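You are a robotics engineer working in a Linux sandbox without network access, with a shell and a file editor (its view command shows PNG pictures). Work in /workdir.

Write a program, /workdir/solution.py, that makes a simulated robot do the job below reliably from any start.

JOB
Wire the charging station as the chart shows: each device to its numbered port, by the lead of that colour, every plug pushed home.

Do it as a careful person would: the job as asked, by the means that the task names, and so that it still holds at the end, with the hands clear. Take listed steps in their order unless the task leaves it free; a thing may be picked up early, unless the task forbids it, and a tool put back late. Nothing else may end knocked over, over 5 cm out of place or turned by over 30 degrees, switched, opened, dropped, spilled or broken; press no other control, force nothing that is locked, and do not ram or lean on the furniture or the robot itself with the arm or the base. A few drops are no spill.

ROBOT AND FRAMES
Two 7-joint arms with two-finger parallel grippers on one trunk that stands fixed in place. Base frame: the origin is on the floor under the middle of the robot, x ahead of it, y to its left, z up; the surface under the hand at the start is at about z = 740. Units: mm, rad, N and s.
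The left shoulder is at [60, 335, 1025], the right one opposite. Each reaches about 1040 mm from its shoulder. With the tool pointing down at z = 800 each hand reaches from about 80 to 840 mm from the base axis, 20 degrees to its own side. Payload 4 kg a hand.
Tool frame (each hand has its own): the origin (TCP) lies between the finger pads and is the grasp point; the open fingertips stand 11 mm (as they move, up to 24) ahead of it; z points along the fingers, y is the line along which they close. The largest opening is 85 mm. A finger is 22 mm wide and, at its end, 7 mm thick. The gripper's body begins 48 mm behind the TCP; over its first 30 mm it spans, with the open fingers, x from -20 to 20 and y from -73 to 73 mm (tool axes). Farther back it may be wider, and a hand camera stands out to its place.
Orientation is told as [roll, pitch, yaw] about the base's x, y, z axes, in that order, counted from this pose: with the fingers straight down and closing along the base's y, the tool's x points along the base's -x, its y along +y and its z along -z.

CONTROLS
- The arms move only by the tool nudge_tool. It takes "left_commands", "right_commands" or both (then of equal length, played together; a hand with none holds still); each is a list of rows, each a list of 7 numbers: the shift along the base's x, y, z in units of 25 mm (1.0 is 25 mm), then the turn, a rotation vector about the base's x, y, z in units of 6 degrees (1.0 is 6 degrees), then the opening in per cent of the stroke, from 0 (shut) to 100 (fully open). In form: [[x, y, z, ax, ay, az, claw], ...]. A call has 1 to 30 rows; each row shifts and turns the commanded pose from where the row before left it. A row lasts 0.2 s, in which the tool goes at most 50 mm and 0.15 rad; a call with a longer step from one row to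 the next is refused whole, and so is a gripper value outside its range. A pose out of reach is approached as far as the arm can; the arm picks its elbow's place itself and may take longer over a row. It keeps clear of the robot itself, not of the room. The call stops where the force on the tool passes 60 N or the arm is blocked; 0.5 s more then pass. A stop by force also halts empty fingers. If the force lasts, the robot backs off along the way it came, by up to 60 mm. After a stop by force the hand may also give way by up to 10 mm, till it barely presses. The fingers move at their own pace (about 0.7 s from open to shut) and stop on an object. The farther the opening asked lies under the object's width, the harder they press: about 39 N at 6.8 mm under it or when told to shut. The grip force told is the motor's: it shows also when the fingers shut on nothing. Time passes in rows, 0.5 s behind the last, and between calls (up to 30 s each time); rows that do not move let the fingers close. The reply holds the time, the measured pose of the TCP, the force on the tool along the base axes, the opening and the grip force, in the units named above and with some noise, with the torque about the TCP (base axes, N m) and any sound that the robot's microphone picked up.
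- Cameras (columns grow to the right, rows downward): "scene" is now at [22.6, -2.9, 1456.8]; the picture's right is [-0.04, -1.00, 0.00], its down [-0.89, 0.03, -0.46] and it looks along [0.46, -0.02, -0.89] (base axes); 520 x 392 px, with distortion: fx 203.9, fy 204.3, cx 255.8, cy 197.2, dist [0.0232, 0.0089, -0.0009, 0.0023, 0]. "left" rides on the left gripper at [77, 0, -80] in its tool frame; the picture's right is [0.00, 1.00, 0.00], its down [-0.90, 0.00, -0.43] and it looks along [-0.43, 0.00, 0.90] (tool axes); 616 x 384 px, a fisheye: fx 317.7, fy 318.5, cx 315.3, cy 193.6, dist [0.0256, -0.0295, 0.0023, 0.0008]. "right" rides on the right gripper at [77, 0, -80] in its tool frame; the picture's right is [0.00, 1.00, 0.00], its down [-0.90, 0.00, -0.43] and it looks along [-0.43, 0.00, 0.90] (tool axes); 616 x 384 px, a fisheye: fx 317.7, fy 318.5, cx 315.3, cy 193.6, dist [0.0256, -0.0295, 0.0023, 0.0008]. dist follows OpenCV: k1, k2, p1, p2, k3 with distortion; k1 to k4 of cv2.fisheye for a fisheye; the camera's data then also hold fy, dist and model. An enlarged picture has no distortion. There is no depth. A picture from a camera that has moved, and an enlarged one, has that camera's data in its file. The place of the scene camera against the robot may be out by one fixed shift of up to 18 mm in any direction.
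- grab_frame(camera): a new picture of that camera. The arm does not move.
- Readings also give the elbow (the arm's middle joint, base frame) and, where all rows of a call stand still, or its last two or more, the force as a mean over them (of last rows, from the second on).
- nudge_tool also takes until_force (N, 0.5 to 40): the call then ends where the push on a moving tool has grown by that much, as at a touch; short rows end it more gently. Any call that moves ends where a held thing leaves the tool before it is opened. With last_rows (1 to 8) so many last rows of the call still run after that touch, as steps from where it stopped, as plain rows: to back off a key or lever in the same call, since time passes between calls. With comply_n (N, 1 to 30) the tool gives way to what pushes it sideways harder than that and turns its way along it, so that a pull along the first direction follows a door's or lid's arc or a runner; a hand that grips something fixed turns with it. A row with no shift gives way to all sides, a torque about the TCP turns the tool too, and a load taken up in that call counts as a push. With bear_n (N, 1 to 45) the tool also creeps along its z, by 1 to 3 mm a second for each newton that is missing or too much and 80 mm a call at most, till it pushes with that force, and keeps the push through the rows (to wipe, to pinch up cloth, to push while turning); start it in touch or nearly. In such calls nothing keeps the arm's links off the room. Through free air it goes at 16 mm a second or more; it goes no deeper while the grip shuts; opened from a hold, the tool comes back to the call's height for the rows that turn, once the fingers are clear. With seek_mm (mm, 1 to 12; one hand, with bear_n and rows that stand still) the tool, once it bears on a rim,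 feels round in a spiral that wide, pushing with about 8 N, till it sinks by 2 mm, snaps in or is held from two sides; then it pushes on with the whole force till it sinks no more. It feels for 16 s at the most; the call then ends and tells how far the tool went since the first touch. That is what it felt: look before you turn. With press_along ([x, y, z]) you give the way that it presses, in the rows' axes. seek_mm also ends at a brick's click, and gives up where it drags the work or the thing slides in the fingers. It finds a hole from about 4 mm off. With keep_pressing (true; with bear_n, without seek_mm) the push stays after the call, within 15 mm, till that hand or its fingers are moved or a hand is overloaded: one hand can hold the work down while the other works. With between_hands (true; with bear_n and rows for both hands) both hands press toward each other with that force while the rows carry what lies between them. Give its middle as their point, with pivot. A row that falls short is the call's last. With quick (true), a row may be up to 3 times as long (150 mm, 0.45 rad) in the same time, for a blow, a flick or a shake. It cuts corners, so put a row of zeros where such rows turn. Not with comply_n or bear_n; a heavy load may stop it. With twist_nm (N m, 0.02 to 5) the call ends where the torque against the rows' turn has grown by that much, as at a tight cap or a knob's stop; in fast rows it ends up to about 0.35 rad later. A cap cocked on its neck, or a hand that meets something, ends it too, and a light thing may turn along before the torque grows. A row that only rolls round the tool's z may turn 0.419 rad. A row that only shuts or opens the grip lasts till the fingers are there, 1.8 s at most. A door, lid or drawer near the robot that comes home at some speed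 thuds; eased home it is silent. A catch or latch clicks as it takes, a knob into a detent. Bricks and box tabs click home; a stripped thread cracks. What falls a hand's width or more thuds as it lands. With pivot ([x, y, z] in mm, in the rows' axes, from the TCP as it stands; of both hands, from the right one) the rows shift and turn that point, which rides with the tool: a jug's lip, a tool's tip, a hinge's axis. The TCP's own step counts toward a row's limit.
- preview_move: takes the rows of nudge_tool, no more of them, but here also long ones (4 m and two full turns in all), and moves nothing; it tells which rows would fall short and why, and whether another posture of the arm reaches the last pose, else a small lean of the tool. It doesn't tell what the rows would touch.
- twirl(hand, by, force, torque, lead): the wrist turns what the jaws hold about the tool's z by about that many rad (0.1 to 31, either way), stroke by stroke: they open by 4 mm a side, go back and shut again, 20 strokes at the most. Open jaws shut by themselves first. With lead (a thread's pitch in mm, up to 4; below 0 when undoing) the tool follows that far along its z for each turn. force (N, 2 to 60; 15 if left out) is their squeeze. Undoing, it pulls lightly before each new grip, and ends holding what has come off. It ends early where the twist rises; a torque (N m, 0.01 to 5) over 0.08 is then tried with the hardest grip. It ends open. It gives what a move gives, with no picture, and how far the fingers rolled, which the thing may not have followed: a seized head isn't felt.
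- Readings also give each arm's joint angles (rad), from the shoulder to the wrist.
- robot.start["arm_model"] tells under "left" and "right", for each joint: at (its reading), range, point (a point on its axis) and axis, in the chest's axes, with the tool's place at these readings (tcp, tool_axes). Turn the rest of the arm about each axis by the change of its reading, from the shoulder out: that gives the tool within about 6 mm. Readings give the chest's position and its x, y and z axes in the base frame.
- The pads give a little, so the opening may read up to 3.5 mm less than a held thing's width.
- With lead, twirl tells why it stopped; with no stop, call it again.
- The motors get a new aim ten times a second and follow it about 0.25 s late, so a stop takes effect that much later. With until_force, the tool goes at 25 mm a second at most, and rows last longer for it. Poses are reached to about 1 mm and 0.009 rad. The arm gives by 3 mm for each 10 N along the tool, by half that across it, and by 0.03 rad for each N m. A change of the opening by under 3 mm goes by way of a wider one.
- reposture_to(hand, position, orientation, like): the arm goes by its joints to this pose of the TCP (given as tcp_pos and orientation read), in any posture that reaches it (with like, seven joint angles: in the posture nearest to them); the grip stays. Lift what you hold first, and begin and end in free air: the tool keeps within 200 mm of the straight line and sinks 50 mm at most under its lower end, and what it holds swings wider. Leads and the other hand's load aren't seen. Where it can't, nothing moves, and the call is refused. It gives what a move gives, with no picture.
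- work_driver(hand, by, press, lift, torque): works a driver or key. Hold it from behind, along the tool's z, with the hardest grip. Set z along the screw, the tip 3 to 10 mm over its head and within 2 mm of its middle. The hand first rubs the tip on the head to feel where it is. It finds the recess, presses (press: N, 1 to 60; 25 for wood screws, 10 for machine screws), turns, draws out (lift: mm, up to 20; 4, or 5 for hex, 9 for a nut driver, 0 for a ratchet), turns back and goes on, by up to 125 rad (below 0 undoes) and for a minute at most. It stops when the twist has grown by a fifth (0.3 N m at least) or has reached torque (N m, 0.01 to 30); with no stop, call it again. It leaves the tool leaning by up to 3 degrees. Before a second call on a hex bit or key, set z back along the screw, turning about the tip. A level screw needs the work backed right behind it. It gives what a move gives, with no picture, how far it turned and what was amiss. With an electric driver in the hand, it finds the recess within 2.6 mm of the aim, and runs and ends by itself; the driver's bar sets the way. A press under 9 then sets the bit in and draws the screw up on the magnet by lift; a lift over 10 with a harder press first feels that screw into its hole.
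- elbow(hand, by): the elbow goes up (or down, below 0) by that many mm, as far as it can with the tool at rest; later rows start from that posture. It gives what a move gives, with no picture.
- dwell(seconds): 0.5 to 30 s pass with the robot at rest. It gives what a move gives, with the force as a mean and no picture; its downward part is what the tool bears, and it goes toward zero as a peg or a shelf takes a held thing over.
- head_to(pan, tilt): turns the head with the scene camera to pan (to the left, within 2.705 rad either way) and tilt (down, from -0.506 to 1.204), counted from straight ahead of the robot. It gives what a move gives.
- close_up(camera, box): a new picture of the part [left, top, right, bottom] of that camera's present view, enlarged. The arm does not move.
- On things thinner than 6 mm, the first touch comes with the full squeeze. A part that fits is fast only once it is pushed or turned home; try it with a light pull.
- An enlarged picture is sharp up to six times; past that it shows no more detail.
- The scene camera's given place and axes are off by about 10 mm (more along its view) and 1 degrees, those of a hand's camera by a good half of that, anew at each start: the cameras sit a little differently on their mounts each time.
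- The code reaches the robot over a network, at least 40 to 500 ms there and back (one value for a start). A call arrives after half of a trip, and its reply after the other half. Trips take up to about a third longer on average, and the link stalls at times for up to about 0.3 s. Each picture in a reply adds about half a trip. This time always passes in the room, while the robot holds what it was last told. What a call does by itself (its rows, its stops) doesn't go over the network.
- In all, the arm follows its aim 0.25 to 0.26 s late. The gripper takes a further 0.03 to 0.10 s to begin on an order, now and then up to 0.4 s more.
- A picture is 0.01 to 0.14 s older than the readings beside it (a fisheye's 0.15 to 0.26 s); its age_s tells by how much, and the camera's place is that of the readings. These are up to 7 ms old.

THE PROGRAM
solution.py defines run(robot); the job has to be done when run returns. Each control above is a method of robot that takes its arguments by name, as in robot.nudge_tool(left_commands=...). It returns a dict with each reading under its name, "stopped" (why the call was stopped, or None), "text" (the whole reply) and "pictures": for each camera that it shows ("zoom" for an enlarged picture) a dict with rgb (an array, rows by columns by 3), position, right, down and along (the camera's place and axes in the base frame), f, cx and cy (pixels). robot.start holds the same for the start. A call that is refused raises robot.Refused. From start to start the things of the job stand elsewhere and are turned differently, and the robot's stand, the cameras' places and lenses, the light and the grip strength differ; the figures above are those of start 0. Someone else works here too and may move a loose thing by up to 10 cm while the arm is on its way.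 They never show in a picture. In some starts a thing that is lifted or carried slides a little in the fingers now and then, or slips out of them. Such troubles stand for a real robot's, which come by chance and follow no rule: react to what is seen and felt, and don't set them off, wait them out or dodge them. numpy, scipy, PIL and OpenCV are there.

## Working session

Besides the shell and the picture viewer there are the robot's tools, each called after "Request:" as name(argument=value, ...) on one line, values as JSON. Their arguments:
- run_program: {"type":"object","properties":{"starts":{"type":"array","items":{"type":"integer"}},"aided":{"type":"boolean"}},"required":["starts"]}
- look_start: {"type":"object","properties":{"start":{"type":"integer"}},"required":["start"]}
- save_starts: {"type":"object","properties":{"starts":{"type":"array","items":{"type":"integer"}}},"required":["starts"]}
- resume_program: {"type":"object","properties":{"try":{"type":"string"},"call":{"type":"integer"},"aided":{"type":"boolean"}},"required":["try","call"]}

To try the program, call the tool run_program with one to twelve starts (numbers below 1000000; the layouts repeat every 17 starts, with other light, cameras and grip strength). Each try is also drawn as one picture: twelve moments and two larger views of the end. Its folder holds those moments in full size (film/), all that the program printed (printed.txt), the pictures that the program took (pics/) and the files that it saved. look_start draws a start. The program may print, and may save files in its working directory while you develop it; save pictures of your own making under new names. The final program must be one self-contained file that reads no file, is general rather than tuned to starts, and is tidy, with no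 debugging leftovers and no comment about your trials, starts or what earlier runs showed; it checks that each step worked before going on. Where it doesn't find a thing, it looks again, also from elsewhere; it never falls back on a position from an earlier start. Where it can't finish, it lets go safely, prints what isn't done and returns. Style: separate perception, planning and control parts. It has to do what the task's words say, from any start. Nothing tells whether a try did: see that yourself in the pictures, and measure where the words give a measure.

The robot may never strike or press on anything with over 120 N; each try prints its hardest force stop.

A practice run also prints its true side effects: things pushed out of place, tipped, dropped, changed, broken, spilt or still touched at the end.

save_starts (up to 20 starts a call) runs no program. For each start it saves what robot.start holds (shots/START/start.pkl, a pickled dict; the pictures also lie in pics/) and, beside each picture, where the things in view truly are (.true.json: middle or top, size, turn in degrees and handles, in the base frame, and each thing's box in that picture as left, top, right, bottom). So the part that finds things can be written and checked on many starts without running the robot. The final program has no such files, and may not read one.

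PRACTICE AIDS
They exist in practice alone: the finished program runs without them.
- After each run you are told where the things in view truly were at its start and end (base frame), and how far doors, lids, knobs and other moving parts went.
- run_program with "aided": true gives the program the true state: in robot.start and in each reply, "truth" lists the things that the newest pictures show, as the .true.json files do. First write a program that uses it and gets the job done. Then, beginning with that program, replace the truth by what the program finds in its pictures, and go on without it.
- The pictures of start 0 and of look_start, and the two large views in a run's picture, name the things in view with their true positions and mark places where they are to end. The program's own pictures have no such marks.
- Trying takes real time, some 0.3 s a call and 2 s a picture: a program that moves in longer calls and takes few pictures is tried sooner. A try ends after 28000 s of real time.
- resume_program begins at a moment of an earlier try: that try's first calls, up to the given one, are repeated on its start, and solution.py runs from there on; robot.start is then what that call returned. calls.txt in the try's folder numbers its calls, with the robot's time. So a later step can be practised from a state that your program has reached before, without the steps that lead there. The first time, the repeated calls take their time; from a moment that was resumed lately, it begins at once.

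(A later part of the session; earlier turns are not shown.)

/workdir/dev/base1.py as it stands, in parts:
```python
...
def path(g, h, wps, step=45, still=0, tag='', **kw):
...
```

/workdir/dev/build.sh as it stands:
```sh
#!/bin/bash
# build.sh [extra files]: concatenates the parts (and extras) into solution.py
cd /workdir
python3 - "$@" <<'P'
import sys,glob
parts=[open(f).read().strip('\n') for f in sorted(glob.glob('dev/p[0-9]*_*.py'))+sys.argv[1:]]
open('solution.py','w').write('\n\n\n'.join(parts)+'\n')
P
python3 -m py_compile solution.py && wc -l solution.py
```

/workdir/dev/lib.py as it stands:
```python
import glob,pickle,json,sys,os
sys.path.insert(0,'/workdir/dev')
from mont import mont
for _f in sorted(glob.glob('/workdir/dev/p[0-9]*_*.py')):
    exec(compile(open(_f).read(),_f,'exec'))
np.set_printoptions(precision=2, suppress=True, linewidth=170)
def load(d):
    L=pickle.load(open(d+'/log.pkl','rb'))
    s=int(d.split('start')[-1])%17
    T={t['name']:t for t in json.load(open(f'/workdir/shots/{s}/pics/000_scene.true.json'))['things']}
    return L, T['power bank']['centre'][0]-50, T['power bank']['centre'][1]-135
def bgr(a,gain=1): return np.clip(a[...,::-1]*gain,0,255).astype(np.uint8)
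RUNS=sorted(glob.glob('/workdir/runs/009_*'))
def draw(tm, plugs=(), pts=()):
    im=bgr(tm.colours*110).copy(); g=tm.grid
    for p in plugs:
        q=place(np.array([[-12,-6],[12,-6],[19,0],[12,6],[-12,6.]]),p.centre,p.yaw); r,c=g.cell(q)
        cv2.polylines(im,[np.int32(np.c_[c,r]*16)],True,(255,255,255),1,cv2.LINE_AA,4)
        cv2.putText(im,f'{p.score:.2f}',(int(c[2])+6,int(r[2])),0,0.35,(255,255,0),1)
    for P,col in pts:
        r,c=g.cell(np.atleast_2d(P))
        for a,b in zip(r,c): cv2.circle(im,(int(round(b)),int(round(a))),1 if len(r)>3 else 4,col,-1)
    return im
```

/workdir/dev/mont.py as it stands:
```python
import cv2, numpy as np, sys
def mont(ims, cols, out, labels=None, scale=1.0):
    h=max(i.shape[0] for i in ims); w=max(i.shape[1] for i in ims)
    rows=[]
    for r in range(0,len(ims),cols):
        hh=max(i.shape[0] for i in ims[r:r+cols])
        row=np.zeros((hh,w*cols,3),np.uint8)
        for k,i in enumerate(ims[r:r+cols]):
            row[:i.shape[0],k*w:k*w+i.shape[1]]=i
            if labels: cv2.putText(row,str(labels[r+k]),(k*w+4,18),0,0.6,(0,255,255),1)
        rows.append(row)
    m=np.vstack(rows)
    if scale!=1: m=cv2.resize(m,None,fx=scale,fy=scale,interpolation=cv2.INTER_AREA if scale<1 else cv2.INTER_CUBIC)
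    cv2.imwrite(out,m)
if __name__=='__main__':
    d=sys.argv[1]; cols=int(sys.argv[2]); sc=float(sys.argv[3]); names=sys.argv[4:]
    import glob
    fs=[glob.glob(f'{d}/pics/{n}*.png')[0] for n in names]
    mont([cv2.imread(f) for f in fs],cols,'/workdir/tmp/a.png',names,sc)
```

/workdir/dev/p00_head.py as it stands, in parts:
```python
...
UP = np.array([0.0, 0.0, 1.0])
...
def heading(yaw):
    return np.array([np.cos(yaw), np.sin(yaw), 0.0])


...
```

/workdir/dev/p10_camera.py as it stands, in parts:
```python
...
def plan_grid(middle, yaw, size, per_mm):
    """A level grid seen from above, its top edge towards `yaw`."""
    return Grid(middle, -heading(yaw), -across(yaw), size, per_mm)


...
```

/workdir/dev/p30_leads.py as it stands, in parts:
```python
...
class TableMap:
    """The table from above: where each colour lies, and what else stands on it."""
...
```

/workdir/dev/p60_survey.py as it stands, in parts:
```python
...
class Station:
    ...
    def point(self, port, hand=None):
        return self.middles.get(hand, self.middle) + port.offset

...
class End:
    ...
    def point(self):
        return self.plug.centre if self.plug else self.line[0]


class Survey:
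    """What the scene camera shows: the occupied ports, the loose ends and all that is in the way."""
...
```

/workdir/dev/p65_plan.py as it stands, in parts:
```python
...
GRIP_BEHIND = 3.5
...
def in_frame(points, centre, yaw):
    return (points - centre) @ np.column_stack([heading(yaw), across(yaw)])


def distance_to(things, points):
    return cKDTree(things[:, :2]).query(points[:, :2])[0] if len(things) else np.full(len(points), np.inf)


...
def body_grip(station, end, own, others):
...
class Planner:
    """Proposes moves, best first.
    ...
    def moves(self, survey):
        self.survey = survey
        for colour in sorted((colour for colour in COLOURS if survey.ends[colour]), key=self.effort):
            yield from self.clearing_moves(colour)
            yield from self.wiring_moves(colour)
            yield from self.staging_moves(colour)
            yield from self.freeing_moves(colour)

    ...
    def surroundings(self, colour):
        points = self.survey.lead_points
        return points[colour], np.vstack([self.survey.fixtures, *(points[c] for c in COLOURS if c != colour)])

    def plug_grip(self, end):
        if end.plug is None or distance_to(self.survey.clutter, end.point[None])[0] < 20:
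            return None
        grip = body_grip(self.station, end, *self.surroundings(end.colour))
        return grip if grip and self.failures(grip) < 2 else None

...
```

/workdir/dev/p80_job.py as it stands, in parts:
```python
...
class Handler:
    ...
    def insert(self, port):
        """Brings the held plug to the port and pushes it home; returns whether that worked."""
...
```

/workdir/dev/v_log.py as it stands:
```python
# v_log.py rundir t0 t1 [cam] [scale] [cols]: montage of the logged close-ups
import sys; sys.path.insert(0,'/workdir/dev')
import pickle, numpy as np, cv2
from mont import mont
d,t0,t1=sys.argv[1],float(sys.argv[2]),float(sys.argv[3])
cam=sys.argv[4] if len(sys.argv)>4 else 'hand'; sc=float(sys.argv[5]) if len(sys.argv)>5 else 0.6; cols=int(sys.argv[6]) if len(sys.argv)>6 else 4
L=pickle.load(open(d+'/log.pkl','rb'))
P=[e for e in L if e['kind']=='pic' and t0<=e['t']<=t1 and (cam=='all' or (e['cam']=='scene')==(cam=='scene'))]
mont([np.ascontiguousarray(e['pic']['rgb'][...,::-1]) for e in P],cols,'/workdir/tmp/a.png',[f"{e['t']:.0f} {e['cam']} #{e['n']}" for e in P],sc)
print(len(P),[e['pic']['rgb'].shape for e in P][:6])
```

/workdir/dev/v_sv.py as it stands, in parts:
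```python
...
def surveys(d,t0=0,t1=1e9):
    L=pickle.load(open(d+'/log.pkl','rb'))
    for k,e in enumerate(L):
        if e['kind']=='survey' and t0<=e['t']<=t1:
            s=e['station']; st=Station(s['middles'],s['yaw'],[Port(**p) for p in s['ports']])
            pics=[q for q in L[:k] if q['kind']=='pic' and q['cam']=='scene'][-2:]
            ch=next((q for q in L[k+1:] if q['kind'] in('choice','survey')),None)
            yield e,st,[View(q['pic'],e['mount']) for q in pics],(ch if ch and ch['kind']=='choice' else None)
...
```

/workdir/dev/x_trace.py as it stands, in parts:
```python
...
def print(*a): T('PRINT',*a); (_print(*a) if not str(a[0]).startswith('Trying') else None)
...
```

```bash
cd /workdir; dev/build.sh dev/x_trace.py; wc -l solution.py; cat dev/brief.sh; cat dev/p30_leads.py
```

```text
1725 solution.py
1725 solution.py
#!/bin/bash
# brief.sh rundir [full]: the steps of a run
if [ "$2" = full ]; then pat='XXXX'; else pat='measure_hold|line_up|check_grip|fit_charger|find_station|take_survey|inspect'; fi
grep -E -v '^ *[0-9.]+    [^ ]' $1/log.txt | grep -E -v "$pat" | sed 's/array(//g; s/, dtype=int32)//g; s/take_survey//; s/ for None//; s/ turn 0.0//; s/reach 3.5 //; s/open 24.0 //; s/the charger.s //; s/ from the left//; s/choose //' | cut -c1-170
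grep -h heard $1/log.txt | grep -v 'heard: snap$' | sed 's/\[.*heard/heard/'

# ----------------------------------------------------------------------------
# Perception: plugs and cables on the table
# ----------------------------------------------------------------------------

TINTS = {"red": (0.68, -0.32, -0.36), "yellow": (0.40, 0.15, -0.55),
         "green": (-0.24, 0.36, -0.12), "blue": (-0.39, -0.12, 0.51)}
TRACE_STEP = 4.0


def tint_maps(balanced, shade):
    """For each lead's colour, how fully (0 to 1) each pixel has it.  The table's
    grey is 1 in `balanced`; shadow is made up for down to the level `shade`."""
    level = balanced.mean(axis=-1, keepdims=True)
    chroma = (balanced - level) / np.maximum(level, shade)
    tints = np.array([TINTS[colour] for colour in COLOURS])
    lengths = np.linalg.norm(tints, axis=1)
    along = chroma @ (tints / lengths[:, None]).T
    alike = along.max(axis=-1) > 0.85 * np.linalg.norm(chroma, axis=-1)
    nearest = along.argmax(axis=-1)
    return {colour: np.clip(along[..., k] / (0.9 * lengths[k]), 0, 1) * (alike & (nearest == k))
            for k, colour in enumerate(COLOURS)}


def disc(diameter):
    size = int(round(diameter)) | 1
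    return cv2.getStructuringElement(cv2.MORPH_ELLIPSE, (size, size))


def patch(along, aside, step=1.0):
    """Points that fill a rectangle, given by its two ranges, in a thing's own axes."""
    ranges = [np.linspace(a, b, max(int(round((b - a) / step)), 1) + 1) for a, b in (along, aside)]
    return np.stack(np.meshgrid(*ranges), axis=-1).reshape(-1, 2)


def place(points, centre, yaw):
    return centre + points[:, :1] * heading(yaw) + points[:, 1:] * across(yaw)


@dataclass
class Plug:
    colour: str
    centre: np.ndarray
    yaw: float
    score: float

    @property
    def tail(self):
        return self.centre - (BODY_LENGTH / 2 + 3) * heading(self.yaw)


class TableMap:
    """The table from above: where each colour lies, and what else stands on it."""

    BODY = patch((-11, 11), (-5, 5))
    RIM = np.vstack([patch((-11, 11), (7, 9)), patch((-11, 11), (-9, -7)), patch((13, 17), (-6, 6)),
                     patch((-16, -13), (4, 7)), patch((-16, -13), (-7, -4))])
    TAIL = patch((-20, -13), (-1, 1))

    def __init__(self, grid, views, shade=0.7):
        self.grid = grid
        points = grid.points()
        total, weight = np.zeros(points.shape), np.zeros(grid.shape)
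        for view in views:
            colours, inside = view.sample(points)
            share = cv2.distanceTransform(np.pad(inside, 1).astype(np.uint8), cv2.DIST_L2, 3)[1:-1, 1:-1] ** 4
            total += colours / table_grey(colours[inside]) * share[..., None]
            weight += share
        self.seen = weight > 0
        self.colours = np.where(self.seen[..., None], total / np.maximum(weight, 1e-9)[..., None], 1.0)
        self.tints = tint_maps(self.colours, shade)
        for colour, tint in self.tints.items():
            bulky = cv2.morphologyEx((tint > 0.4).astype(np.uint8), cv2.MORPH_OPEN, disc(30 * grid.per_mm))
            self.tints[colour] = tint * (cv2.dilate(bulky, disc(40 * grid.per_mm)) == 0)

    def points_of(self, colour):
        return self.grid.point(*np.nonzero(self.tints[colour] > 0.4))

    def clutter(self):
        """Points that are neither bare table nor part of a lead."""
        smooth = cv2.GaussianBlur(self.colours, (0, 0), 2.0 * self.grid.per_mm)
        level = smooth.mean(axis=-1)
        odd = (level < 0.55) | (level > 1.35) | (np.ptp(smooth, axis=-1) > 0.22) | ~self.seen
        leads = cv2.dilate((sum(self.tints.values()) > 0.4).astype(np.uint8), disc(16 * self.grid.per_mm))
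        return self.grid.point(*np.nonzero(odd & (leads == 0)))[::3]

    def plugs(self, colour):
        """The plugs of a colour, best first.  Other leads may lie across them."""
        own = self.tints[colour]
        others = sum(self.tints.values()) - own
        filled = cv2.GaussianBlur(own, (0, 0), 4.0 * self.grid.per_mm)

        def fit(pose):
            centre = np.array([pose[0], pose[1], self.grid.middle[2]])
            body, rim, tail = (place(part, centre, pose[2]) for part in (self.BODY, self.RIM, self.TAIL))
            read = self.grid.read
            return (read(own, body).mean() + 0.4 * read(others, body).mean() - read(own, rim).mean()
                    + 0.15 * (read(own, tail).mean() - 1))

        found = []
        for row, column, _ in peaks(filled, int(13 * self.grid.per_mm), 0.5, 8):
            seed = self.grid.point(row, column)
            poses = [(*(seed + shift * heading(yaw))[:2], yaw)
                     for yaw in np.arange(0, 2 * np.pi, np.pi / 12) for shift in (-5, 0, 5)]
            poses.sort(key=fit, reverse=True)
            turned = next(pose for pose in poses if np.cos(pose[2] - poses[0][2]) < 0)
            pose = max((climb(fit, start, (1.5, 1.5, 0.1)) for start in (poses[0], turned)), key=fit)
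            found.append(Plug(colour, np.array([pose[0], pose[1], TABLE_Z + BODY_HEIGHT / 2]),
                              wrap(pose[2]), fit(pose)))
        kept = []
        for plug in sorted(found, key=lambda plug: -plug.score):
            if plug.score > 0.55 and all(np.linalg.norm(plug.centre - other.centre) > 10 for other in kept):
                kept.append(plug)
        return kept

    def trace(self, colour, start, yaw):
        """A cable's middle line from a point on, in steps of TRACE_STEP.  It
        keeps its course where it crosses itself or runs under another lead."""
        own = cv2.GaussianBlur(self.tints[colour], (0, 0), 1.2 * self.grid.per_mm)
        worth = own + 0.3 * (sum(self.tints.values()) - self.tints[colour])
        turns, bends = (values.reshape(-1, 1) for values in np.meshgrid(np.linspace(-0.5, 0.5, 17),
                                                                        np.linspace(-0.3, 0.3, 13)))
        weights = 0.85 ** np.arange(7)
        line = [np.array([start[0], start[1], TABLE_Z + CABLE_WIDTH / 2])]
        while len(line) * TRACE_STEP < LEAD_LENGTH + 2 * BODY_LENGTH:
            courses = yaw + turns + bends * np.arange(len(weights))
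            steps = np.stack([np.cos(courses), np.sin(courses), 0 * courses], axis=-1)
            arcs = line[-1] + TRACE_STEP * np.cumsum(steps, axis=1)
            scores = self.grid.read(worth, arcs) @ weights / weights.sum() - (0.5 * turns ** 2 + bends ** 2).ravel()
            best = int(np.argmax(scores))
            if self.grid.read(own, arcs[best]).max() < 0.25:
                break
            line.append(arcs[best, 0])
            yaw = courses[best, 0]
        return np.array(line)


def table_grey(colours):
    """The colour of the table: the commonest of the brighter greys."""
    colours = colours.reshape(-1, 3)[::7]
    level = colours.mean(axis=1)
    return np.median(colours[level > 0.7 * np.percentile(level, 70)], axis=0)


def climb(score, start, steps):
    simplex = np.vstack([start, np.array(start) + np.diag(steps)])
    return minimize(lambda x: -score(x), start, method="Nelder-Mead",
                    options={"initial_simplex": simplex, "xatol": 0.01, "fatol": 1e-4}).x
```

Request:
run_program(starts=[2,7], aided=true)

```text
start 2: the program ran to its end; ended at 1111 s after 566 calls; force stops 0; side effects: none; picture: runs/017_start2/film.png
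truly, at the start (base frame, mm): red lead middle [431.0, 156.0, 742.0]; red plug middle [548.0, 184.0, 744.0], turned -90.0 degrees; red plug middle [547.0, 128.0, 744.0], turned -90.0 degrees; blue lead middle [371.0, -118.0, 742.0]; blue plug middle [489.0, -95.0, 744.0], turned -92.0 degrees; blue plug middle [487.0, -151.0, 744.0], turned -92.0 degrees; yellow lead middle [451.0, 256.0, 742.0]; yellow plug middle [564.0, 295.0, 744.0], turned -84.0 degrees; yellow plug middle [570.0, 240.0, 744.0], turned -84.0 degrees; green lead middle [467.0, -16.0, 742.0]; green plug middle [575.0, 37.0, 744.0], turned -77.0 degrees; green plug middle [587.0, -17.0, 744.0], turned -77.0 degrees; travel speaker middle [683.0, -95.0, 775.0], turned -90.0 degrees; pocket router middle [689.0, -195.0, 768.0], turned -90.0 degrees; power bank middle [690.0, 175.0, 768.0], turned -90.0 degrees; scrap tray middle [435.0, -430.0, 755.0], turned -90.0 degrees
truly, at the end (base frame, mm): red lead middle [523.0, 166.0, 754.0]; red plug middle [628.0, 275.0, 768.0], turned -90.0 degrees; red plug middle [628.0, 58.0, 768.0], turned -90.0 degrees; blue lead middle [513.0, 139.0, 754.0]; blue plug middle [628.0, 175.0, 768.0], turned -90.0 degrees; blue plug middle [628.0, 94.0, 768.0], turned -90.0 degrees; yellow lead middle [478.0, -98.0, 748.0]; yellow plug middle [486.0, 35.0, 744.0], turned -30.0 degrees; yellow plug middle [628.0, -95.0, 768.0], turned -90.0 degrees; green lead middle [524.0, -86.0, 753.0]; green plug middle [628.0, 22.0, 768.0], turned -90.0 degrees; green plug middle [628.0, -194.0, 768.0], turned -90.0 degrees; switch module middle [396.0, 601.0, 752.0], turned -93.0 degrees; earpiece speaker middle [450.0, -560.0, 749.0], turned -90.0 degrees; switch module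 middle [396.0, 654.0, 752.0], turned -86.0 degrees; cover frame middle [430.0, 460.0, 747.0], turned -92.0 degrees
Not done: the yellow plug is not home in the charger's port 4.

start 7: the program ran to its end; ended at 877 s after 520 calls; force stops 0; side effects: none; picture: runs/017_start7/film.png
truly, at the start (base frame, mm): red lead middle [310.0, 57.0, 742.0]; red plug middle [427.0, 86.0, 744.0], turned -89.0 degrees; red plug middle [428.0, 30.0, 744.0], turned -89.0 degrees; blue lead middle [258.0, -240.0, 742.0]; blue plug middle [347.0, -160.0, 744.0], turned -62.0 degrees; blue plug middle [374.0, -209.0, 744.0], turned -62.0 degrees; yellow lead middle [293.0, 259.0, 742.0]; yellow plug middle [411.0, 235.0, 744.0], turned -115.0 degrees; yellow plug middle [388.0, 185.0, 744.0], turned -115.0 degrees; green lead middle [311.0, -58.0, 742.0]; green plug middle [427.0, -86.0, 744.0], turned -117.0 degrees; green plug middle [402.0, -136.0, 744.0], turned -117.0 degrees; pocket router middle [539.0, -245.0, 768.0], turned -90.0 degrees; travel speaker middle [533.0, -145.0, 775.0], turned -90.0 degrees; power bank middle [540.0, 125.0, 768.0], turned -90.0 degrees; loan phone middle [562.0, 225.0, 768.0], turned -90.0 degrees
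truly, at the end (base frame, mm): red lead middle [374.0, 116.0, 754.0]; red plug middle [478.0, 225.0, 768.0], turned -90.0 degrees; red plug middle [478.0, 8.0, 768.0], turned -90.0 degrees; blue lead middle [363.0, 83.0, 755.0]; blue plug middle [478.0, 126.0, 768.0], turned -90.0 degrees; blue plug middle [478.0, 44.0, 768.0], turned -90.0 degrees; yellow lead middle [363.0, -107.0, 755.0]; yellow plug middle [478.0, -64.0, 768.0], turned -90.0 degrees; yellow plug middle [478.0, -145.0, 768.0], turned -90.0 degrees; green lead middle [374.0, -136.0, 754.0]; green plug middle [478.0, -28.0, 768.0], turned -90.0 degrees; green plug middle [478.0, -245.0, 768.0], turned -90.0 degrees; wide rocker middle [332.0, 518.0, 744.0], turned -93.0 degrees; wide rocker middle [332.0, 582.0, 744.0], turned -94.0 degrees; switch module middle [246.0, 551.0, 752.0], turned -93.0 degrees; earpiece speaker middle [300.0, -610.0, 749.0], turned -90.0 degrees
All eight plugs are home.
```

```bash
cd /workdir; dev/brief.sh runs/017_start2 full | grep -v -E 'measure_hold|line_up|check_grip|fit_charger|find_station|inspect|depth'; echo; dev/brief.sh runs/017_start7 | grep -v depth
```

```text
  71.7  #62 ........ r[-91  87]0 r[-90 143]0 y[-68 199]8 y[-73 255]8 g[-64  -2]12 g[-51 -57]12 b[-148 -135]0 b[-151 -190]-2
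  71.7 right blue [-154 -190] -> ([-181, -213], -0.3) for green
 106.5  #79 ........ r[-91  87]0 r[-91 143]0 y[-68 199]7 y[-74 255]8 g[-64  -2]12 g[-51 -57]12 b[-176 -216]-13 b[-149 -135]0
 106.5 right blue [-153 -135] -> ([-237, -142], -0.12) for green
 141.6  #96 ........ r[-90  87]0 r[-90 143]0 y[-68 199]8 y[-73 255]8 g[-64  -2]12 g[-51 -57]12 b[-231 -144]-6 b[-202 -204]-4
 141.6 left green [-67  -3] -> port 3
 187.5  #121 ....G... r[-91  87]0 r[-90 143]0 y[-68 199]8 y[-73 255]8 g[-32 -63]6 b[-231 -144]-6 b[-202 -204]-4
 187.5 right green [-35 -63] -> device 4
 236.7  #145 ....G..G r[-90  87]0 r[-90 143]0 y[-68 199]7 y[-73 255]8 b[-231 -144]-6 b[-202 -204]-5
 236.7 left yellow [-77 255] -> ([-93, 269], 0.29) for red
 266.8  #162 ....G..G r[-91  87]0 r[-91 143]0 y[-87 272]17 y[-68 199]7 b[-231 -144]-6 b[-202 -204]-5
 266.8 left yellow [-71 199] -> ([-189, 206], 0.18) for red
 301.6  #179 ....G..G r[-91  87]0 r[-90 143]1 y[-176  202]2 y[-144  259]0 b[-231 -144]-6 b[-202 -204]-5
 301.6 left red [-94  87] -> port 2
 347.3  #203 ...RG..G r[-81 148]32 y[-177  202]2 y[-144  258]0 b[-231 -144]-6 b[-202 -204]-4
 347.3 left red [-84 146] -> device 1
 394.2  #228 R..RG..G y[-176  202]2 y[-144  259]0 b[-231 -144]-6 b[-202 -204]-5
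 394.2 left blue [-234 -144] -> ([-157, 30], 0.4)
 434.2  #245 R..RG..G y[-176  202]2 y[-144  259]0 b[-196 -199]-42 b[-152   33]22
 434.2 right blue [-199 -197] -> ([-125, -8], 0.21)
 473.2  #262 R..RG..G y[-176  202]2 y[-144  259]0 b[-149   35]14 b[-120   -7]13
 473.2 left blue [-153   35] -> device 2
 522.6  #287 RB.RG..G y[-176  202]0 y[-144  259]0 b[-95 -11]-38
 522.6 left blue [-98  -9] -> port 1
 571.5  #312 RBBRG..G y[-176  202]2 y[-144  259]0
 571.5 left yellow [-180  202] -> ([-149, -22], -0.4)
 611.0  #329 RBBRG..G y[-145  249]47 y[-142  -23]-31
 611.0 left yellow [-147  246] -> ([-149, 25], -0.4)
 651.2  #346 RBBRG..G y[-147  -17]-21 y[-145   22]-23
 651.2 right yellow [-150  -15] -> device 3
 699.6  #370 RBBRG.YG y[-89  24]40
 699.6 left yellow [-116    1] reach 35.0 open 14.0 -> ([-138, -13], 0.4)
 736.9  #388 RBBRG.YG y[-102    6]42
 736.9 left yellow [-128  -16] reach 35.0 open 14.0 -> ([-154, -21], 0.4)
 775.1  #406 RBBRG.YG y[-124    5]49
 775.1 left yellow [-147  -21] reach 35.0 open 14.0 -> ([-162, -29], 0.4)
 812.1  #424 RBBRG.YG y[-130   -1]50
 812.1 left yellow [-152  -28] reach 35.0 open 14.0 -> ([-170, -37], 0.4)
 849.7  #442 RBBRG.YG y[-141   -4]55
 849.7 left yellow [-161  -33] reach 35.0 open 14.0 -> ([-186, -37], 0.4)
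 887.0  #460 RBBRG.YG y[-164   -3]65
 887.0 left yellow [-180  -35] reach 35.0 open 14.0 -> ([-178, -37], 0.4)
 925.0  #478 RBBRG.YG y[-155   -1]63
 925.0 left yellow [-170  -32] reach 35.0 open 14.0 -> ([-170, -29], 0.4)
 962.7  #496 RBBRG.YG y[-141    0]55
 962.7 left yellow [-162  -27] reach 35.0 open 14.0 -> ([-162, -29], 0.4)
1000.6  #514 RBBRG.YG y[-131    0]51
1000.6 left yellow [-153  -27] reach 35.0 open 14.0 -> ([-178, -37], 0.4)
1037.0  #532 RBBRG.YG y[-149   -5]58
1037.0 left yellow [-168  -34] reach 35.0 open 14.0 -> ([-162, -29], 0.4)
1074.3  #550 RBBRG.YG y[-132    1]52
1074.3 left yellow [-154  -26] reach 35.0 open 14.0 -> ([-178, -37], 0.4)
1110.5 PRINT Not done: the yellow plug is not home in port 4.

  60.0 left yellow [-80 246] -> ([-77, 271], -0.21) for red
  89.9 left yellow [-104  195] -> ([-173, 224], -0.4) for red
 121.2 left red [-64  40] -> port 2
 164.6 left red [-45 105] -> device 1
 209.3 right blue [-118 -199] -> ([-149, -239], 0.22) for green
 238.9 right blue [-127 -239] -> ([-141, -254], 0.02) for green
 267.5 right blue [-142 -150] -> ([-197, -200], 0.31) for green
 298.9 right green [-64 -74] -> port 3
 342.0 right green [ -89 -125] -> device 4
 386.4 right blue [-193 -196] -> ([-149, 22], 0.4)
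 424.6 right blue [-148 -242] -> ([-133, -17], 0.4)
 462.2 left blue [-148   20] -> device 2
 508.3 left blue [-90 -13] -> port 1
 553.3 left yellow [-169  220] -> ([-125, -6], -0.4)
 592.2 left yellow [-101  259] -> ([-77, 96], -0.24)
 627.0 right yellow [-119   -4] -> device 3
 673.6 right yellow [-78 102] -> port 4
 876.6 PRINT All eight plugs are home.
```

```bash
cd /workdir; cat dev/v_sv.py; python3 dev/v_sv.py runs/017_start2 605 780 1 2; nproc; uptime
```

```text
# v_sv.py rundir t0 t1 [scale] [cols]: the surveys of a run, redone with the present code
import sys; sys.path.insert(0,'/workdir/dev')
from lib import *
def surveys(d,t0=0,t1=1e9):
    L=pickle.load(open(d+'/log.pkl','rb'))
    for k,e in enumerate(L):
        if e['kind']=='survey' and t0<=e['t']<=t1:
            s=e['station']; st=Station(s['middles'],s['yaw'],[Port(**p) for p in s['ports']])
            pics=[q for q in L[:k] if q['kind']=='pic' and q['cam']=='scene'][-2:]
            ch=next((q for q in L[k+1:] if q['kind'] in('choice','survey')),None)
            yield e,st,[View(q['pic'],e['mount']) for q in pics],(ch if ch and ch['kind']=='choice' else None)
def picture(sv,views,ch=None):
    st=sv.station
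    g=plan_grid(st.on_table((-160,0))[0]+2*UP,st.yaw,(400,900),1.0); tm=TableMap(g,views)
    ends=[e for c in COLOURS for e in sv.ends[c]]
    im=draw(tm,[e.plug for e in ends if e.plug],[(e.point,(255,0,255)) for e in ends if not e.plug]+([(e.line[::3],(0,0,0) if k%2 else (255,255,255)) for k,e in enumerate(ends) if len(e.line)>12] if os.environ.get('LINES') else []))
    if ch:
        a,b=[tuple(int(x) for x in g.cell(ch[k])[::-1]) for k in('point','goal')]
        cv2.arrowedLine(im,a,b,(0,0,0),1,cv2.LINE_AA,0,0.05)
    return im
if __name__=='__main__':
    d,t0,t1=sys.argv[1],float(sys.argv[2]),float(sys.argv[3]); sc=float(sys.argv[4]) if len(sys.argv)>4 else 0.7; cols=int(sys.argv[5]) if len(sys.argv)>5 else 2
    ims=[];lab=[]
    for e,st,views,ch in surveys(d,t0,t1):
        ims.append(picture(Survey(st,views),views,ch)); lab.append(f"{e['t']:.0f} #{e['n']}")
    mont(ims,cols,'/workdir/tmp/a.png',lab,sc)
2
 00:01:53 up  4:57,  0 users,  load average: 0.23, 0.05, 0.02
```

View /workdir/tmp/a.png

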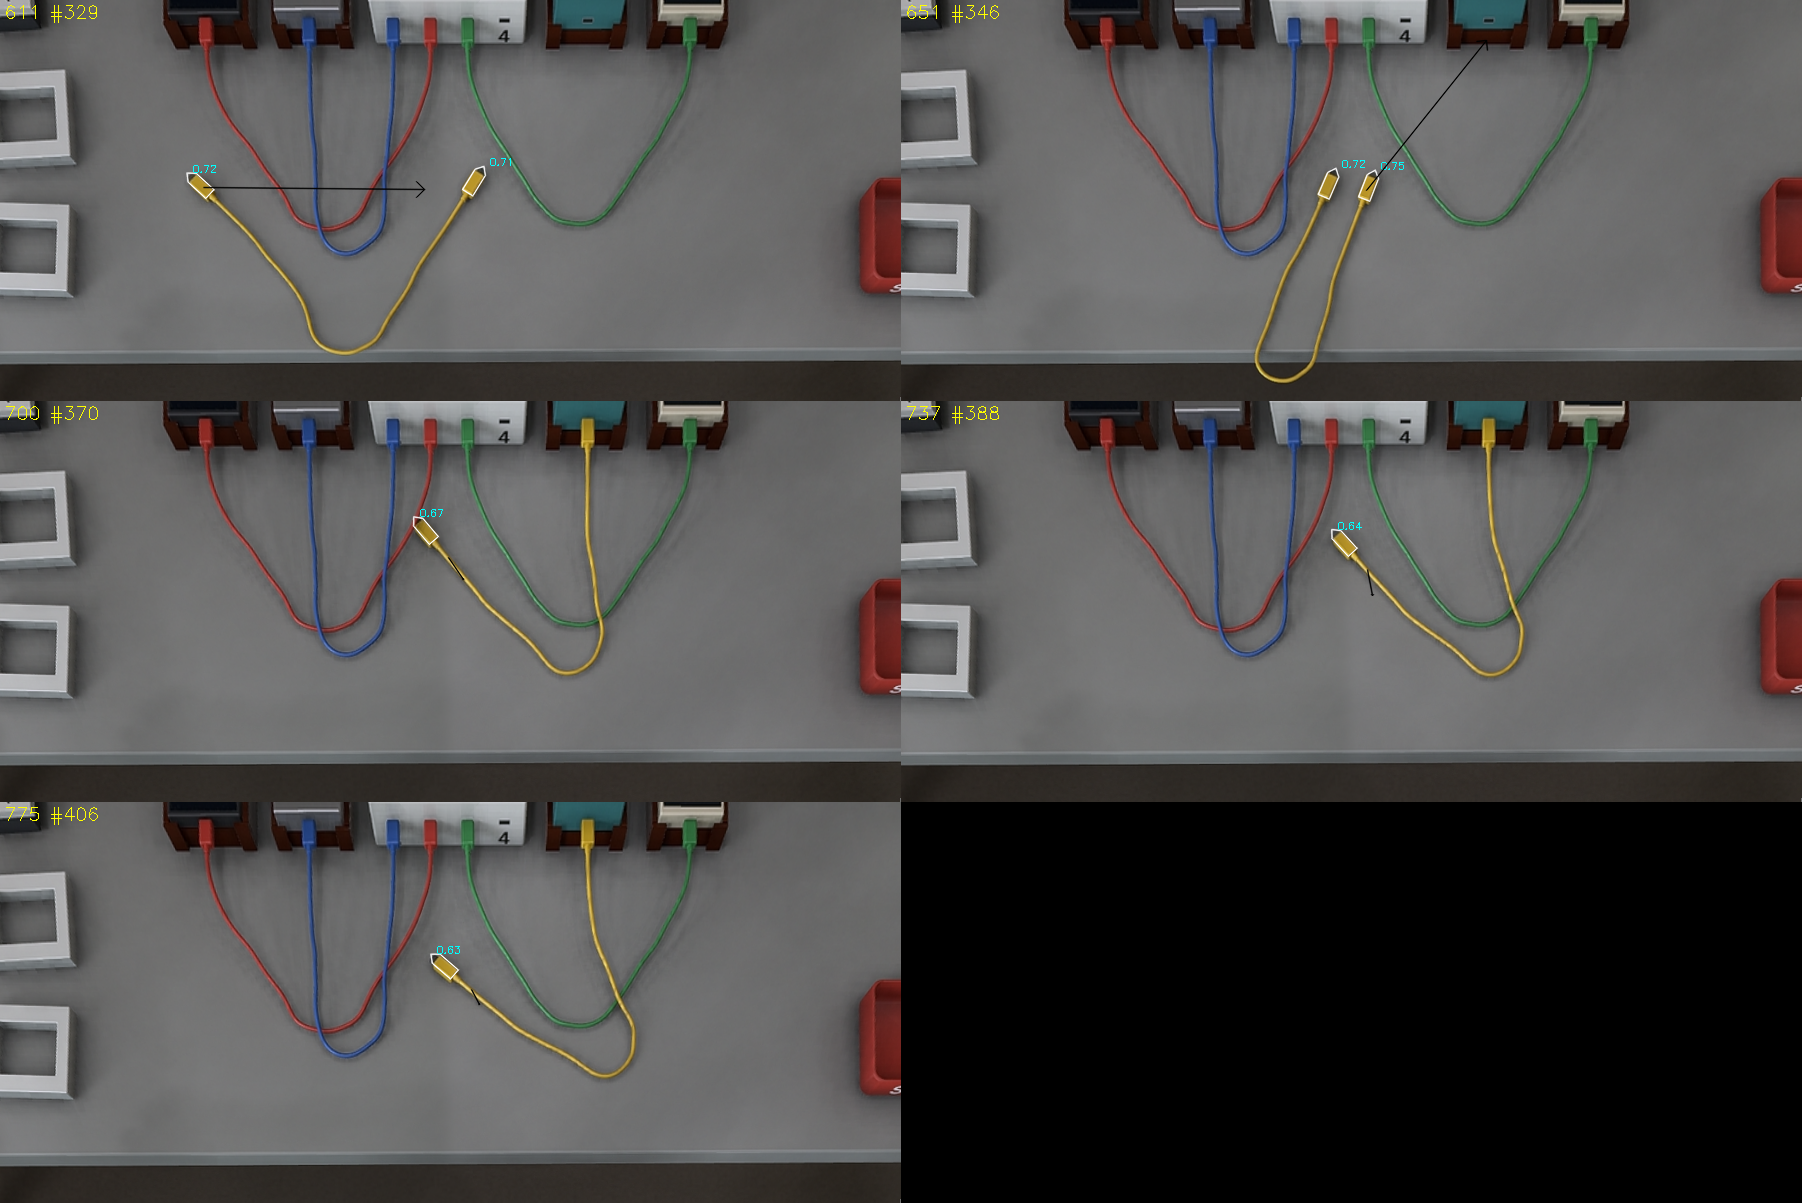

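```bash
cd /workdir; awk '$1>=699 && $1<=776' runs/017_start2/log.txt | cut -c1-190 | head -60; cat > tmp/t3.py <<'E'
import sys; sys.path.insert(0,'/workdir/dev')
from lib import *
from v_sv import surveys
for e,st,views,ch in surveys('/workdir/runs/017_start2',699,780):
    sv=Survey(st,views); pl=Planner(st); pl.survey=sv
    end=sv.ends['yellow'][0]
    print(e['t'],pl.plug_grip(end) is not None, distance_to(sv.clutter,end.point[None]), body_grip(st,end,*pl.surroundings('yellow')) is not None)
    for m in list(pl.moves(sv))[:5]: print('  ',m.grip.reach,m.port and m.port.name,len(m.spots))
E
python3 tmp/t3.py
```

```text
 699.6    #368 r [320.0, -544.3, 992.5] [0.012, -0.017, -0.606] F [0.4, 0.2, 0.2] w 46.3  
 699.6 take_survey #370 RBBRG.YG y[-89  24]40
 699.6 choose left yellow [-116    1] reach 35.0 open 14.0 -> ([-138, -13], 0.4) for None turn 0.0
 705.8    #372 l [562.8, 70.7, 856.2] [0.005, -0.007, 0.702] F [1.4, 0.3, 0.4] w 14.1  
 705.8 check_grip [-0.59  0.53  0.  ] 0.00 open 14.0
 707.9    #374 l [525.0, 40.6, 800.5] [0.007, -0.007, 0.7] F [-0.4, 0.4, -0.2] w 14.1  
 709.8    #375 l [525.7, 40.3, 770.6] [0.007, -0.007, 0.7] F [0.1, 0.1, 0.0] w 14.1 3 
 711.9    #376 l [525.0, 42.4, 764.3] [0.007, -0.007, 0.701] F [0.2, 0.3, 0.2] w 14.1 3 stopped in row 7 (left hand): FORCE
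 712.8    #377 l [522.1, 41.6, 765.6] [-0.002, -0.002, 0.7] F [0.5, -0.3, 0.4] w 14.1  
 714.3    #378 l [522.1, 41.9, 765.4] [0.0, -0.002, 0.7] F [0.0, 0.1, -0.4] w 2.9  
 716.4    #379 l [495.3, 20.0, 772.2] [0.0, -0.002, 0.702] F [0.2, -0.2, -0.7] w 2.9 5.0 
 723.5    #380 l [502.1, 26.2, 775.1] [-0.004, -0.002, 0.398] F [-0.1, 0.4, 0.1] w 2.9 5.0 
 726.1    #381 l [501.0, 25.7, 764.6] [-0.004, -0.002, 0.4] F [-0.1, 0.9, 0.6] w 2.9 3 stopped in row 9 (left hand): FORCE
 727.6    #382 l [501.0, 25.7, 764.6] [-0.004, -0.002, 0.4] F [-0.8, 0.1, -0.2] w 14.8  
 729.3    #383 l [500.5, 26.7, 787.4] [-0.004, -0.002, 0.4] F [-0.3, -0.3, 0.0] w 14.8 3 
 731.0    #384 l [500.5, 26.6, 787.2] [-0.004, -0.002, 0.4] F [0.4, -0.8, -0.1] w 45.9  
 732.4    #385 l [499.0, 25.9, 861.5] [-0.004, 0.005, 0.398] F [0.2, 0.3, 0.1] w 45.9  
 736.9    #386 l [317.8, 541.4, 991.1] [0.003, 0.0, 0.593] F [0.8, -0.3, 0.3] w 45.9  
 736.9 take_survey #388 RBBRG.YG y[-102    6]42
 736.9 choose left yellow [-128  -16] reach 35.0 open 14.0 -> ([-154, -21], 0.4) for None turn 0.0
 743.2    #390 l [546.0, 54.6, 857.3] [0.004, 0.004, 0.735] F [-0.1, 0.1, 0.2] w 14.3  
 743.2 check_grip [-0.53  0.58  0.  ] 0.00 open 14.0
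 745.2    #392 l [510.9, 25.6, 802.1] [0.004, 0.003, 0.733] F [-0.5, -1.0, 0.4] w 14.3  
 747.1    #393 l [509.6, 24.1, 774.3] [0.004, 0.003, 0.733] F [-0.5, 0.2, -0.2] w 14.3 3 
 749.6    #394 l [508.8, 24.0, 764.3] [0.003, 0.003, 0.735] F [0.3, 0.1, -0.1] w 14.3 3 stopped in row 9 (left hand): FORCE
 750.5    #395 l [510.7, 25.3, 765.0] [-0.003, -0.004, 0.743] F [0.0, 1.2, 0.4] w 14.3  
 752.2    #396 l [510.7, 25.5, 764.8] [-0.002, -0.004, 0.743] F [0.3, -0.7, -0.5] w 2.8  
 754.4    #397 l [483.8, 1.5, 773.8] [-0.002, -0.004, 0.742] F [0.4, 0.4, 0.1] w 2.8 5.0 
 761.7    #398 l [485.4, 19.3, 774.0] [-0.002, 0.002, 0.405] F [-0.5, 0.3, -0.7] w 2.8 5.0 
 764.4    #399 l [485.1, 19.7, 764.2] [-0.002, 0.0, 0.405] F [0.7, 0.1, 0.4] w 2.8 3 stopped in row 10 (left hand): FORCE
 765.9    #400 l [485.1, 19.7, 764.4] [-0.002, 0.0, 0.405] F [0.2, -0.9, 0.2] w 14.7  
 767.6    #401 l [484.8, 20.1, 785.6] [-0.002, 0.0, 0.405] F [0.1, 0.6, -0.1] w 14.7 3 
 769.3    #402 l [484.7, 20.2, 785.7] [-0.002, 0.0, 0.405] F [-0.6, 0.0, 0.5] w 46.0  
 770.5    #403 l [485.8, 20.5, 858.3] [-0.004, 0.002, 0.407] F [0.6, -0.2, -1.2] w 46.0  
 775.1    #404 l [321.6, 539.8, 989.9] [0.002, 0.001, 0.601] F [0.3, 0.1, -0.2] w 46.0  
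 775.1 take_survey #406 RBBRG.YG y[-124    5]49
 775.1 choose left yellow [-147  -21] reach 35.0 open 14.0 -> ([-162, -29], 0.4) for None turn 0.0
699.6 False [114.89] False
   35.0 None 6
   63.0 None 7
   91.0 None 6
   119.0 None 4
736.9 False [147.96] False
   35.0 None 6
   63.0 None 7
   91.0 None 6
   119.0 None 4
775.1 False [163.01] False
   35.0 None 6
   63.0 None 7
   91.0 None 5
   119.0 None 4
```

```bash
cd /workdir; cat > tmp/t3.py <<'E'
import sys; sys.path.insert(0,'/workdir/dev')
from lib import *
from v_sv import surveys
ims=[]
for e,st,views,ch in surveys('/workdir/runs/017_start2',699,900):
    sv=Survey(st,views); pl=Planner(st); pl.survey=sv
    end=sv.ends['yellow'][0]
    own,oth=pl.surroundings('yellow')
    point = end.plug.centre - GRIP_BEHIND * heading(end.plug.yaw)
    for nm,pts,inner in (('own',own,8.5),('oth',oth,0)):
        al,asd=in_frame(pts,point,end.plug.yaw).T
        m=(abs(al)<12.5)&(abs(asd)>=inner)&(abs(asd)<9+8.5)
        print(e['t'],nm,np.c_[al[m],asd[m]].round(1).tolist())
    g=plan_grid(end.plug.centre+2*UP,0,(70,70),5); tm=TableMap(g,views)
    ims.append(draw(tm,[end.plug],[]))
mont(ims,6,'/workdir/tmp/b.png',None,0.9)
E
python3 tmp/t3.py; python3 dev/v_log.py runs/017_start2 700 900 hand 0.5 3; python3 -c "
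import cv2,numpy as np
a=cv2.imread('/workdir/tmp/a.png');b=cv2.imread('/workdir/tmp/b.png');w=max(a.shape[1],b.shape[1])
cv2.imwrite('/workdir/tmp/a.png',np.vstack([np.pad(x,((0,0),(0,w-x.shape[1]),(0,0))) for x in (a,b)]))"
```

```text
699.6 own [[8.1, 8.6], [6.7, 8.5], [3.1, 9.0], [1.7, 8.8], [0.3, 8.7], [-1.1, 8.6], [-2.5, 8.5], [-6.1, 8.9], [-7.5, 8.8], [-8.9, 8.7], [-10.3, 8.6]]
699.6 oth [[12.3, 9.0], [12.2, 10.4], [12.1, 11.8], [12.0, 13.2], [11.3, 12.5], [11.9, 14.6], [11.2, 13.9], [12.4, 16.8], [11.8, 16.0], [11.1, 15.3], [10.5, 14.5], [11.7, 17.4], [11.0, 16.7], [10.4, 15.9], [10.2, 17.3], [9.6, 16.6]]
736.9 own [[10.3, 8.8], [8.9, 8.8], [7.4, 8.7], [6.7, 9.4], [6.0, 8.6], [5.3, 9.3], [4.6, 8.6], [3.9, 9.3], [3.2, 8.5], [2.5, 9.2], [1.1, 9.1], [-0.4, 9.1], [-1.8, 9.0], [-3.2, 8.9], [-4.6, 8.9], [-5.3, 9.6], [-6.0, 8.8], [-6.7, 9.5], [-7.4, 8.8], [-8.2, 9.4], [-8.8, 8.7], [-9.6, 9.4], [-10.2, 8.6]]
736.9 oth []
775.1 own [[11.3, 9.1], [10.6, 9.9], [9.9, 9.2], [9.1, 8.6], [9.2, 10.0], [8.4, 9.3], [7.7, 8.7], [7.8, 10.1], [7.0, 9.5], [6.3, 8.8], [6.4, 10.2], [5.6, 9.6], [4.9, 8.9], [5.0, 10.3], [4.2, 9.7], [3.5, 9.0], [2.8, 9.8], [2.0, 9.1], [1.4, 9.9], [0.6, 9.2], [-0.1, 8.6], [-0.0, 10.0], [-0.8, 9.3], [-1.5, 8.7], [-1.4, 10.1], [-2.2, 9.4], [-2.9, 8.8], [-2.8, 10.2], [-3.6, 9.5], [-4.4, 8.9], [-5.0, 9.6], [-5.8, 9.0], [-6.4, 9.7], [-7.2, 9.1], [-7.8, 9.8], [-8.6, 9.2], [-9.3, 8.5], [-9.2, 9.9], [-10.0, 9.3], [-10.8, 8.6]]
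775.1 oth []
812.1 own [[11.7, 9.1], [11.0, 9.9], [10.2, 9.2], [9.5, 8.6], [9.6, 10.0], [8.8, 9.4], [8.1, 8.7], [8.2, 10.1], [7.4, 9.5], [6.7, 8.9], [6.8, 10.3], [6.0, 9.7], [5.2, 9.0], [5.4, 10.4], [4.6, 9.8], [3.8, 9.2], [3.1, 8.6], [3.2, 10.0], [2.4, 9.3], [1.7, 8.7], [1.8, 10.1], [1.0, 9.5], [0.3, 8.8], [0.4, 10.3], [-0.4, 9.6], [-1.2, 9.0], [-1.8, 9.8], [-2.6, 9.1], [-3.3, 8.5], [-3.2, 9.9], [-4.0, 9.3], [-4.7, 8.7], [-4.6, 10.1], [-5.4, 9.4], [-6.2, 8.8], [-6.0, 10.2], [-6.8, 9.6], [-7.6, 9.0], [-8.2, 9.7], [-9.0, 9.1], [-10.4, 9.3], [-11.1, 8.6]]
812.1 oth []
849.7 own [[12.4, 9.5], [11.6, 9.0], [11.0, 9.8], [10.2, 9.2], [9.4, 8.7], [9.7, 10.1], [8.8, 9.5], [8.0, 8.9], [8.3, 10.3], [7.4, 9.7], [6.6, 9.2], [5.8, 8.6], [6.9, 10.6], [6.0, 10.0], [5.2, 9.4], [4.4, 8.9], [4.7, 10.3], [3.8, 9.7], [3.0, 9.1], [2.2, 8.6], [3.3, 10.5], [2.4, 10.0], [1.6, 9.4], [0.8, 8.8], [1.0, 10.2], [0.2, 9.6], [-0.6, 9.1], [-1.4, 8.5], [-0.3, 10.5], [-1.2, 9.9], [-2.0, 9.3], [-2.8, 8.8], [-2.6, 10.2], [-3.4, 9.6], [-4.2, 9.0], [-3.9, 10.4], [-4.8, 9.8], [-5.6, 9.3], [-6.4, 8.7], [-6.2, 10.1], [-7.0, 9.5], [-7.8, 9.0], [-8.4, 9.8], [-9.2, 9.2], [-10.0, 8.7], [-9.8, 10.1], [-10.6, 9.5]]
849.7 oth []
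887.0 own [[12.5, 8.5], [12.1, 9.4], [11.1, 9.0], [10.2, 8.6], [11.6, 10.3], [10.7, 9.9], [9.8, 9.5], [8.9, 9.1], [8.0, 8.7], [9.4, 10.4], [8.5, 10.0], [7.6, 9.6], [6.7, 9.2], [5.8, 8.8], [7.2, 10.5], [6.3, 10.1], [5.4, 9.7], [4.4, 9.3], [3.5, 8.9], [4.9, 10.6], [4.0, 10.2], [3.1, 9.8], [2.2, 9.4], [1.3, 8.9], [0.4, 8.5], [2.7, 10.7], [1.8, 10.3], [0.9, 9.9], [-0.0, 9.4], [-0.9, 9.0], [-1.8, 8.6], [-0.4, 10.4], [-1.3, 9.9], [-2.3, 9.5], [-3.2, 9.1], [-4.1, 8.7], [-2.7, 10.4], [-3.6, 10.0], [-4.5, 9.6], [-5.4, 9.2], [-6.3, 8.8], [-5.8, 10.1], [-6.7, 9.7], [-7.6, 9.3], [-8.5, 8.9]]
887.0 oth []
6 [(616, 616, 3), (616, 616, 3), (616, 616, 3), (616, 616, 3), (616, 616, 3), (616, 616, 3)]
```

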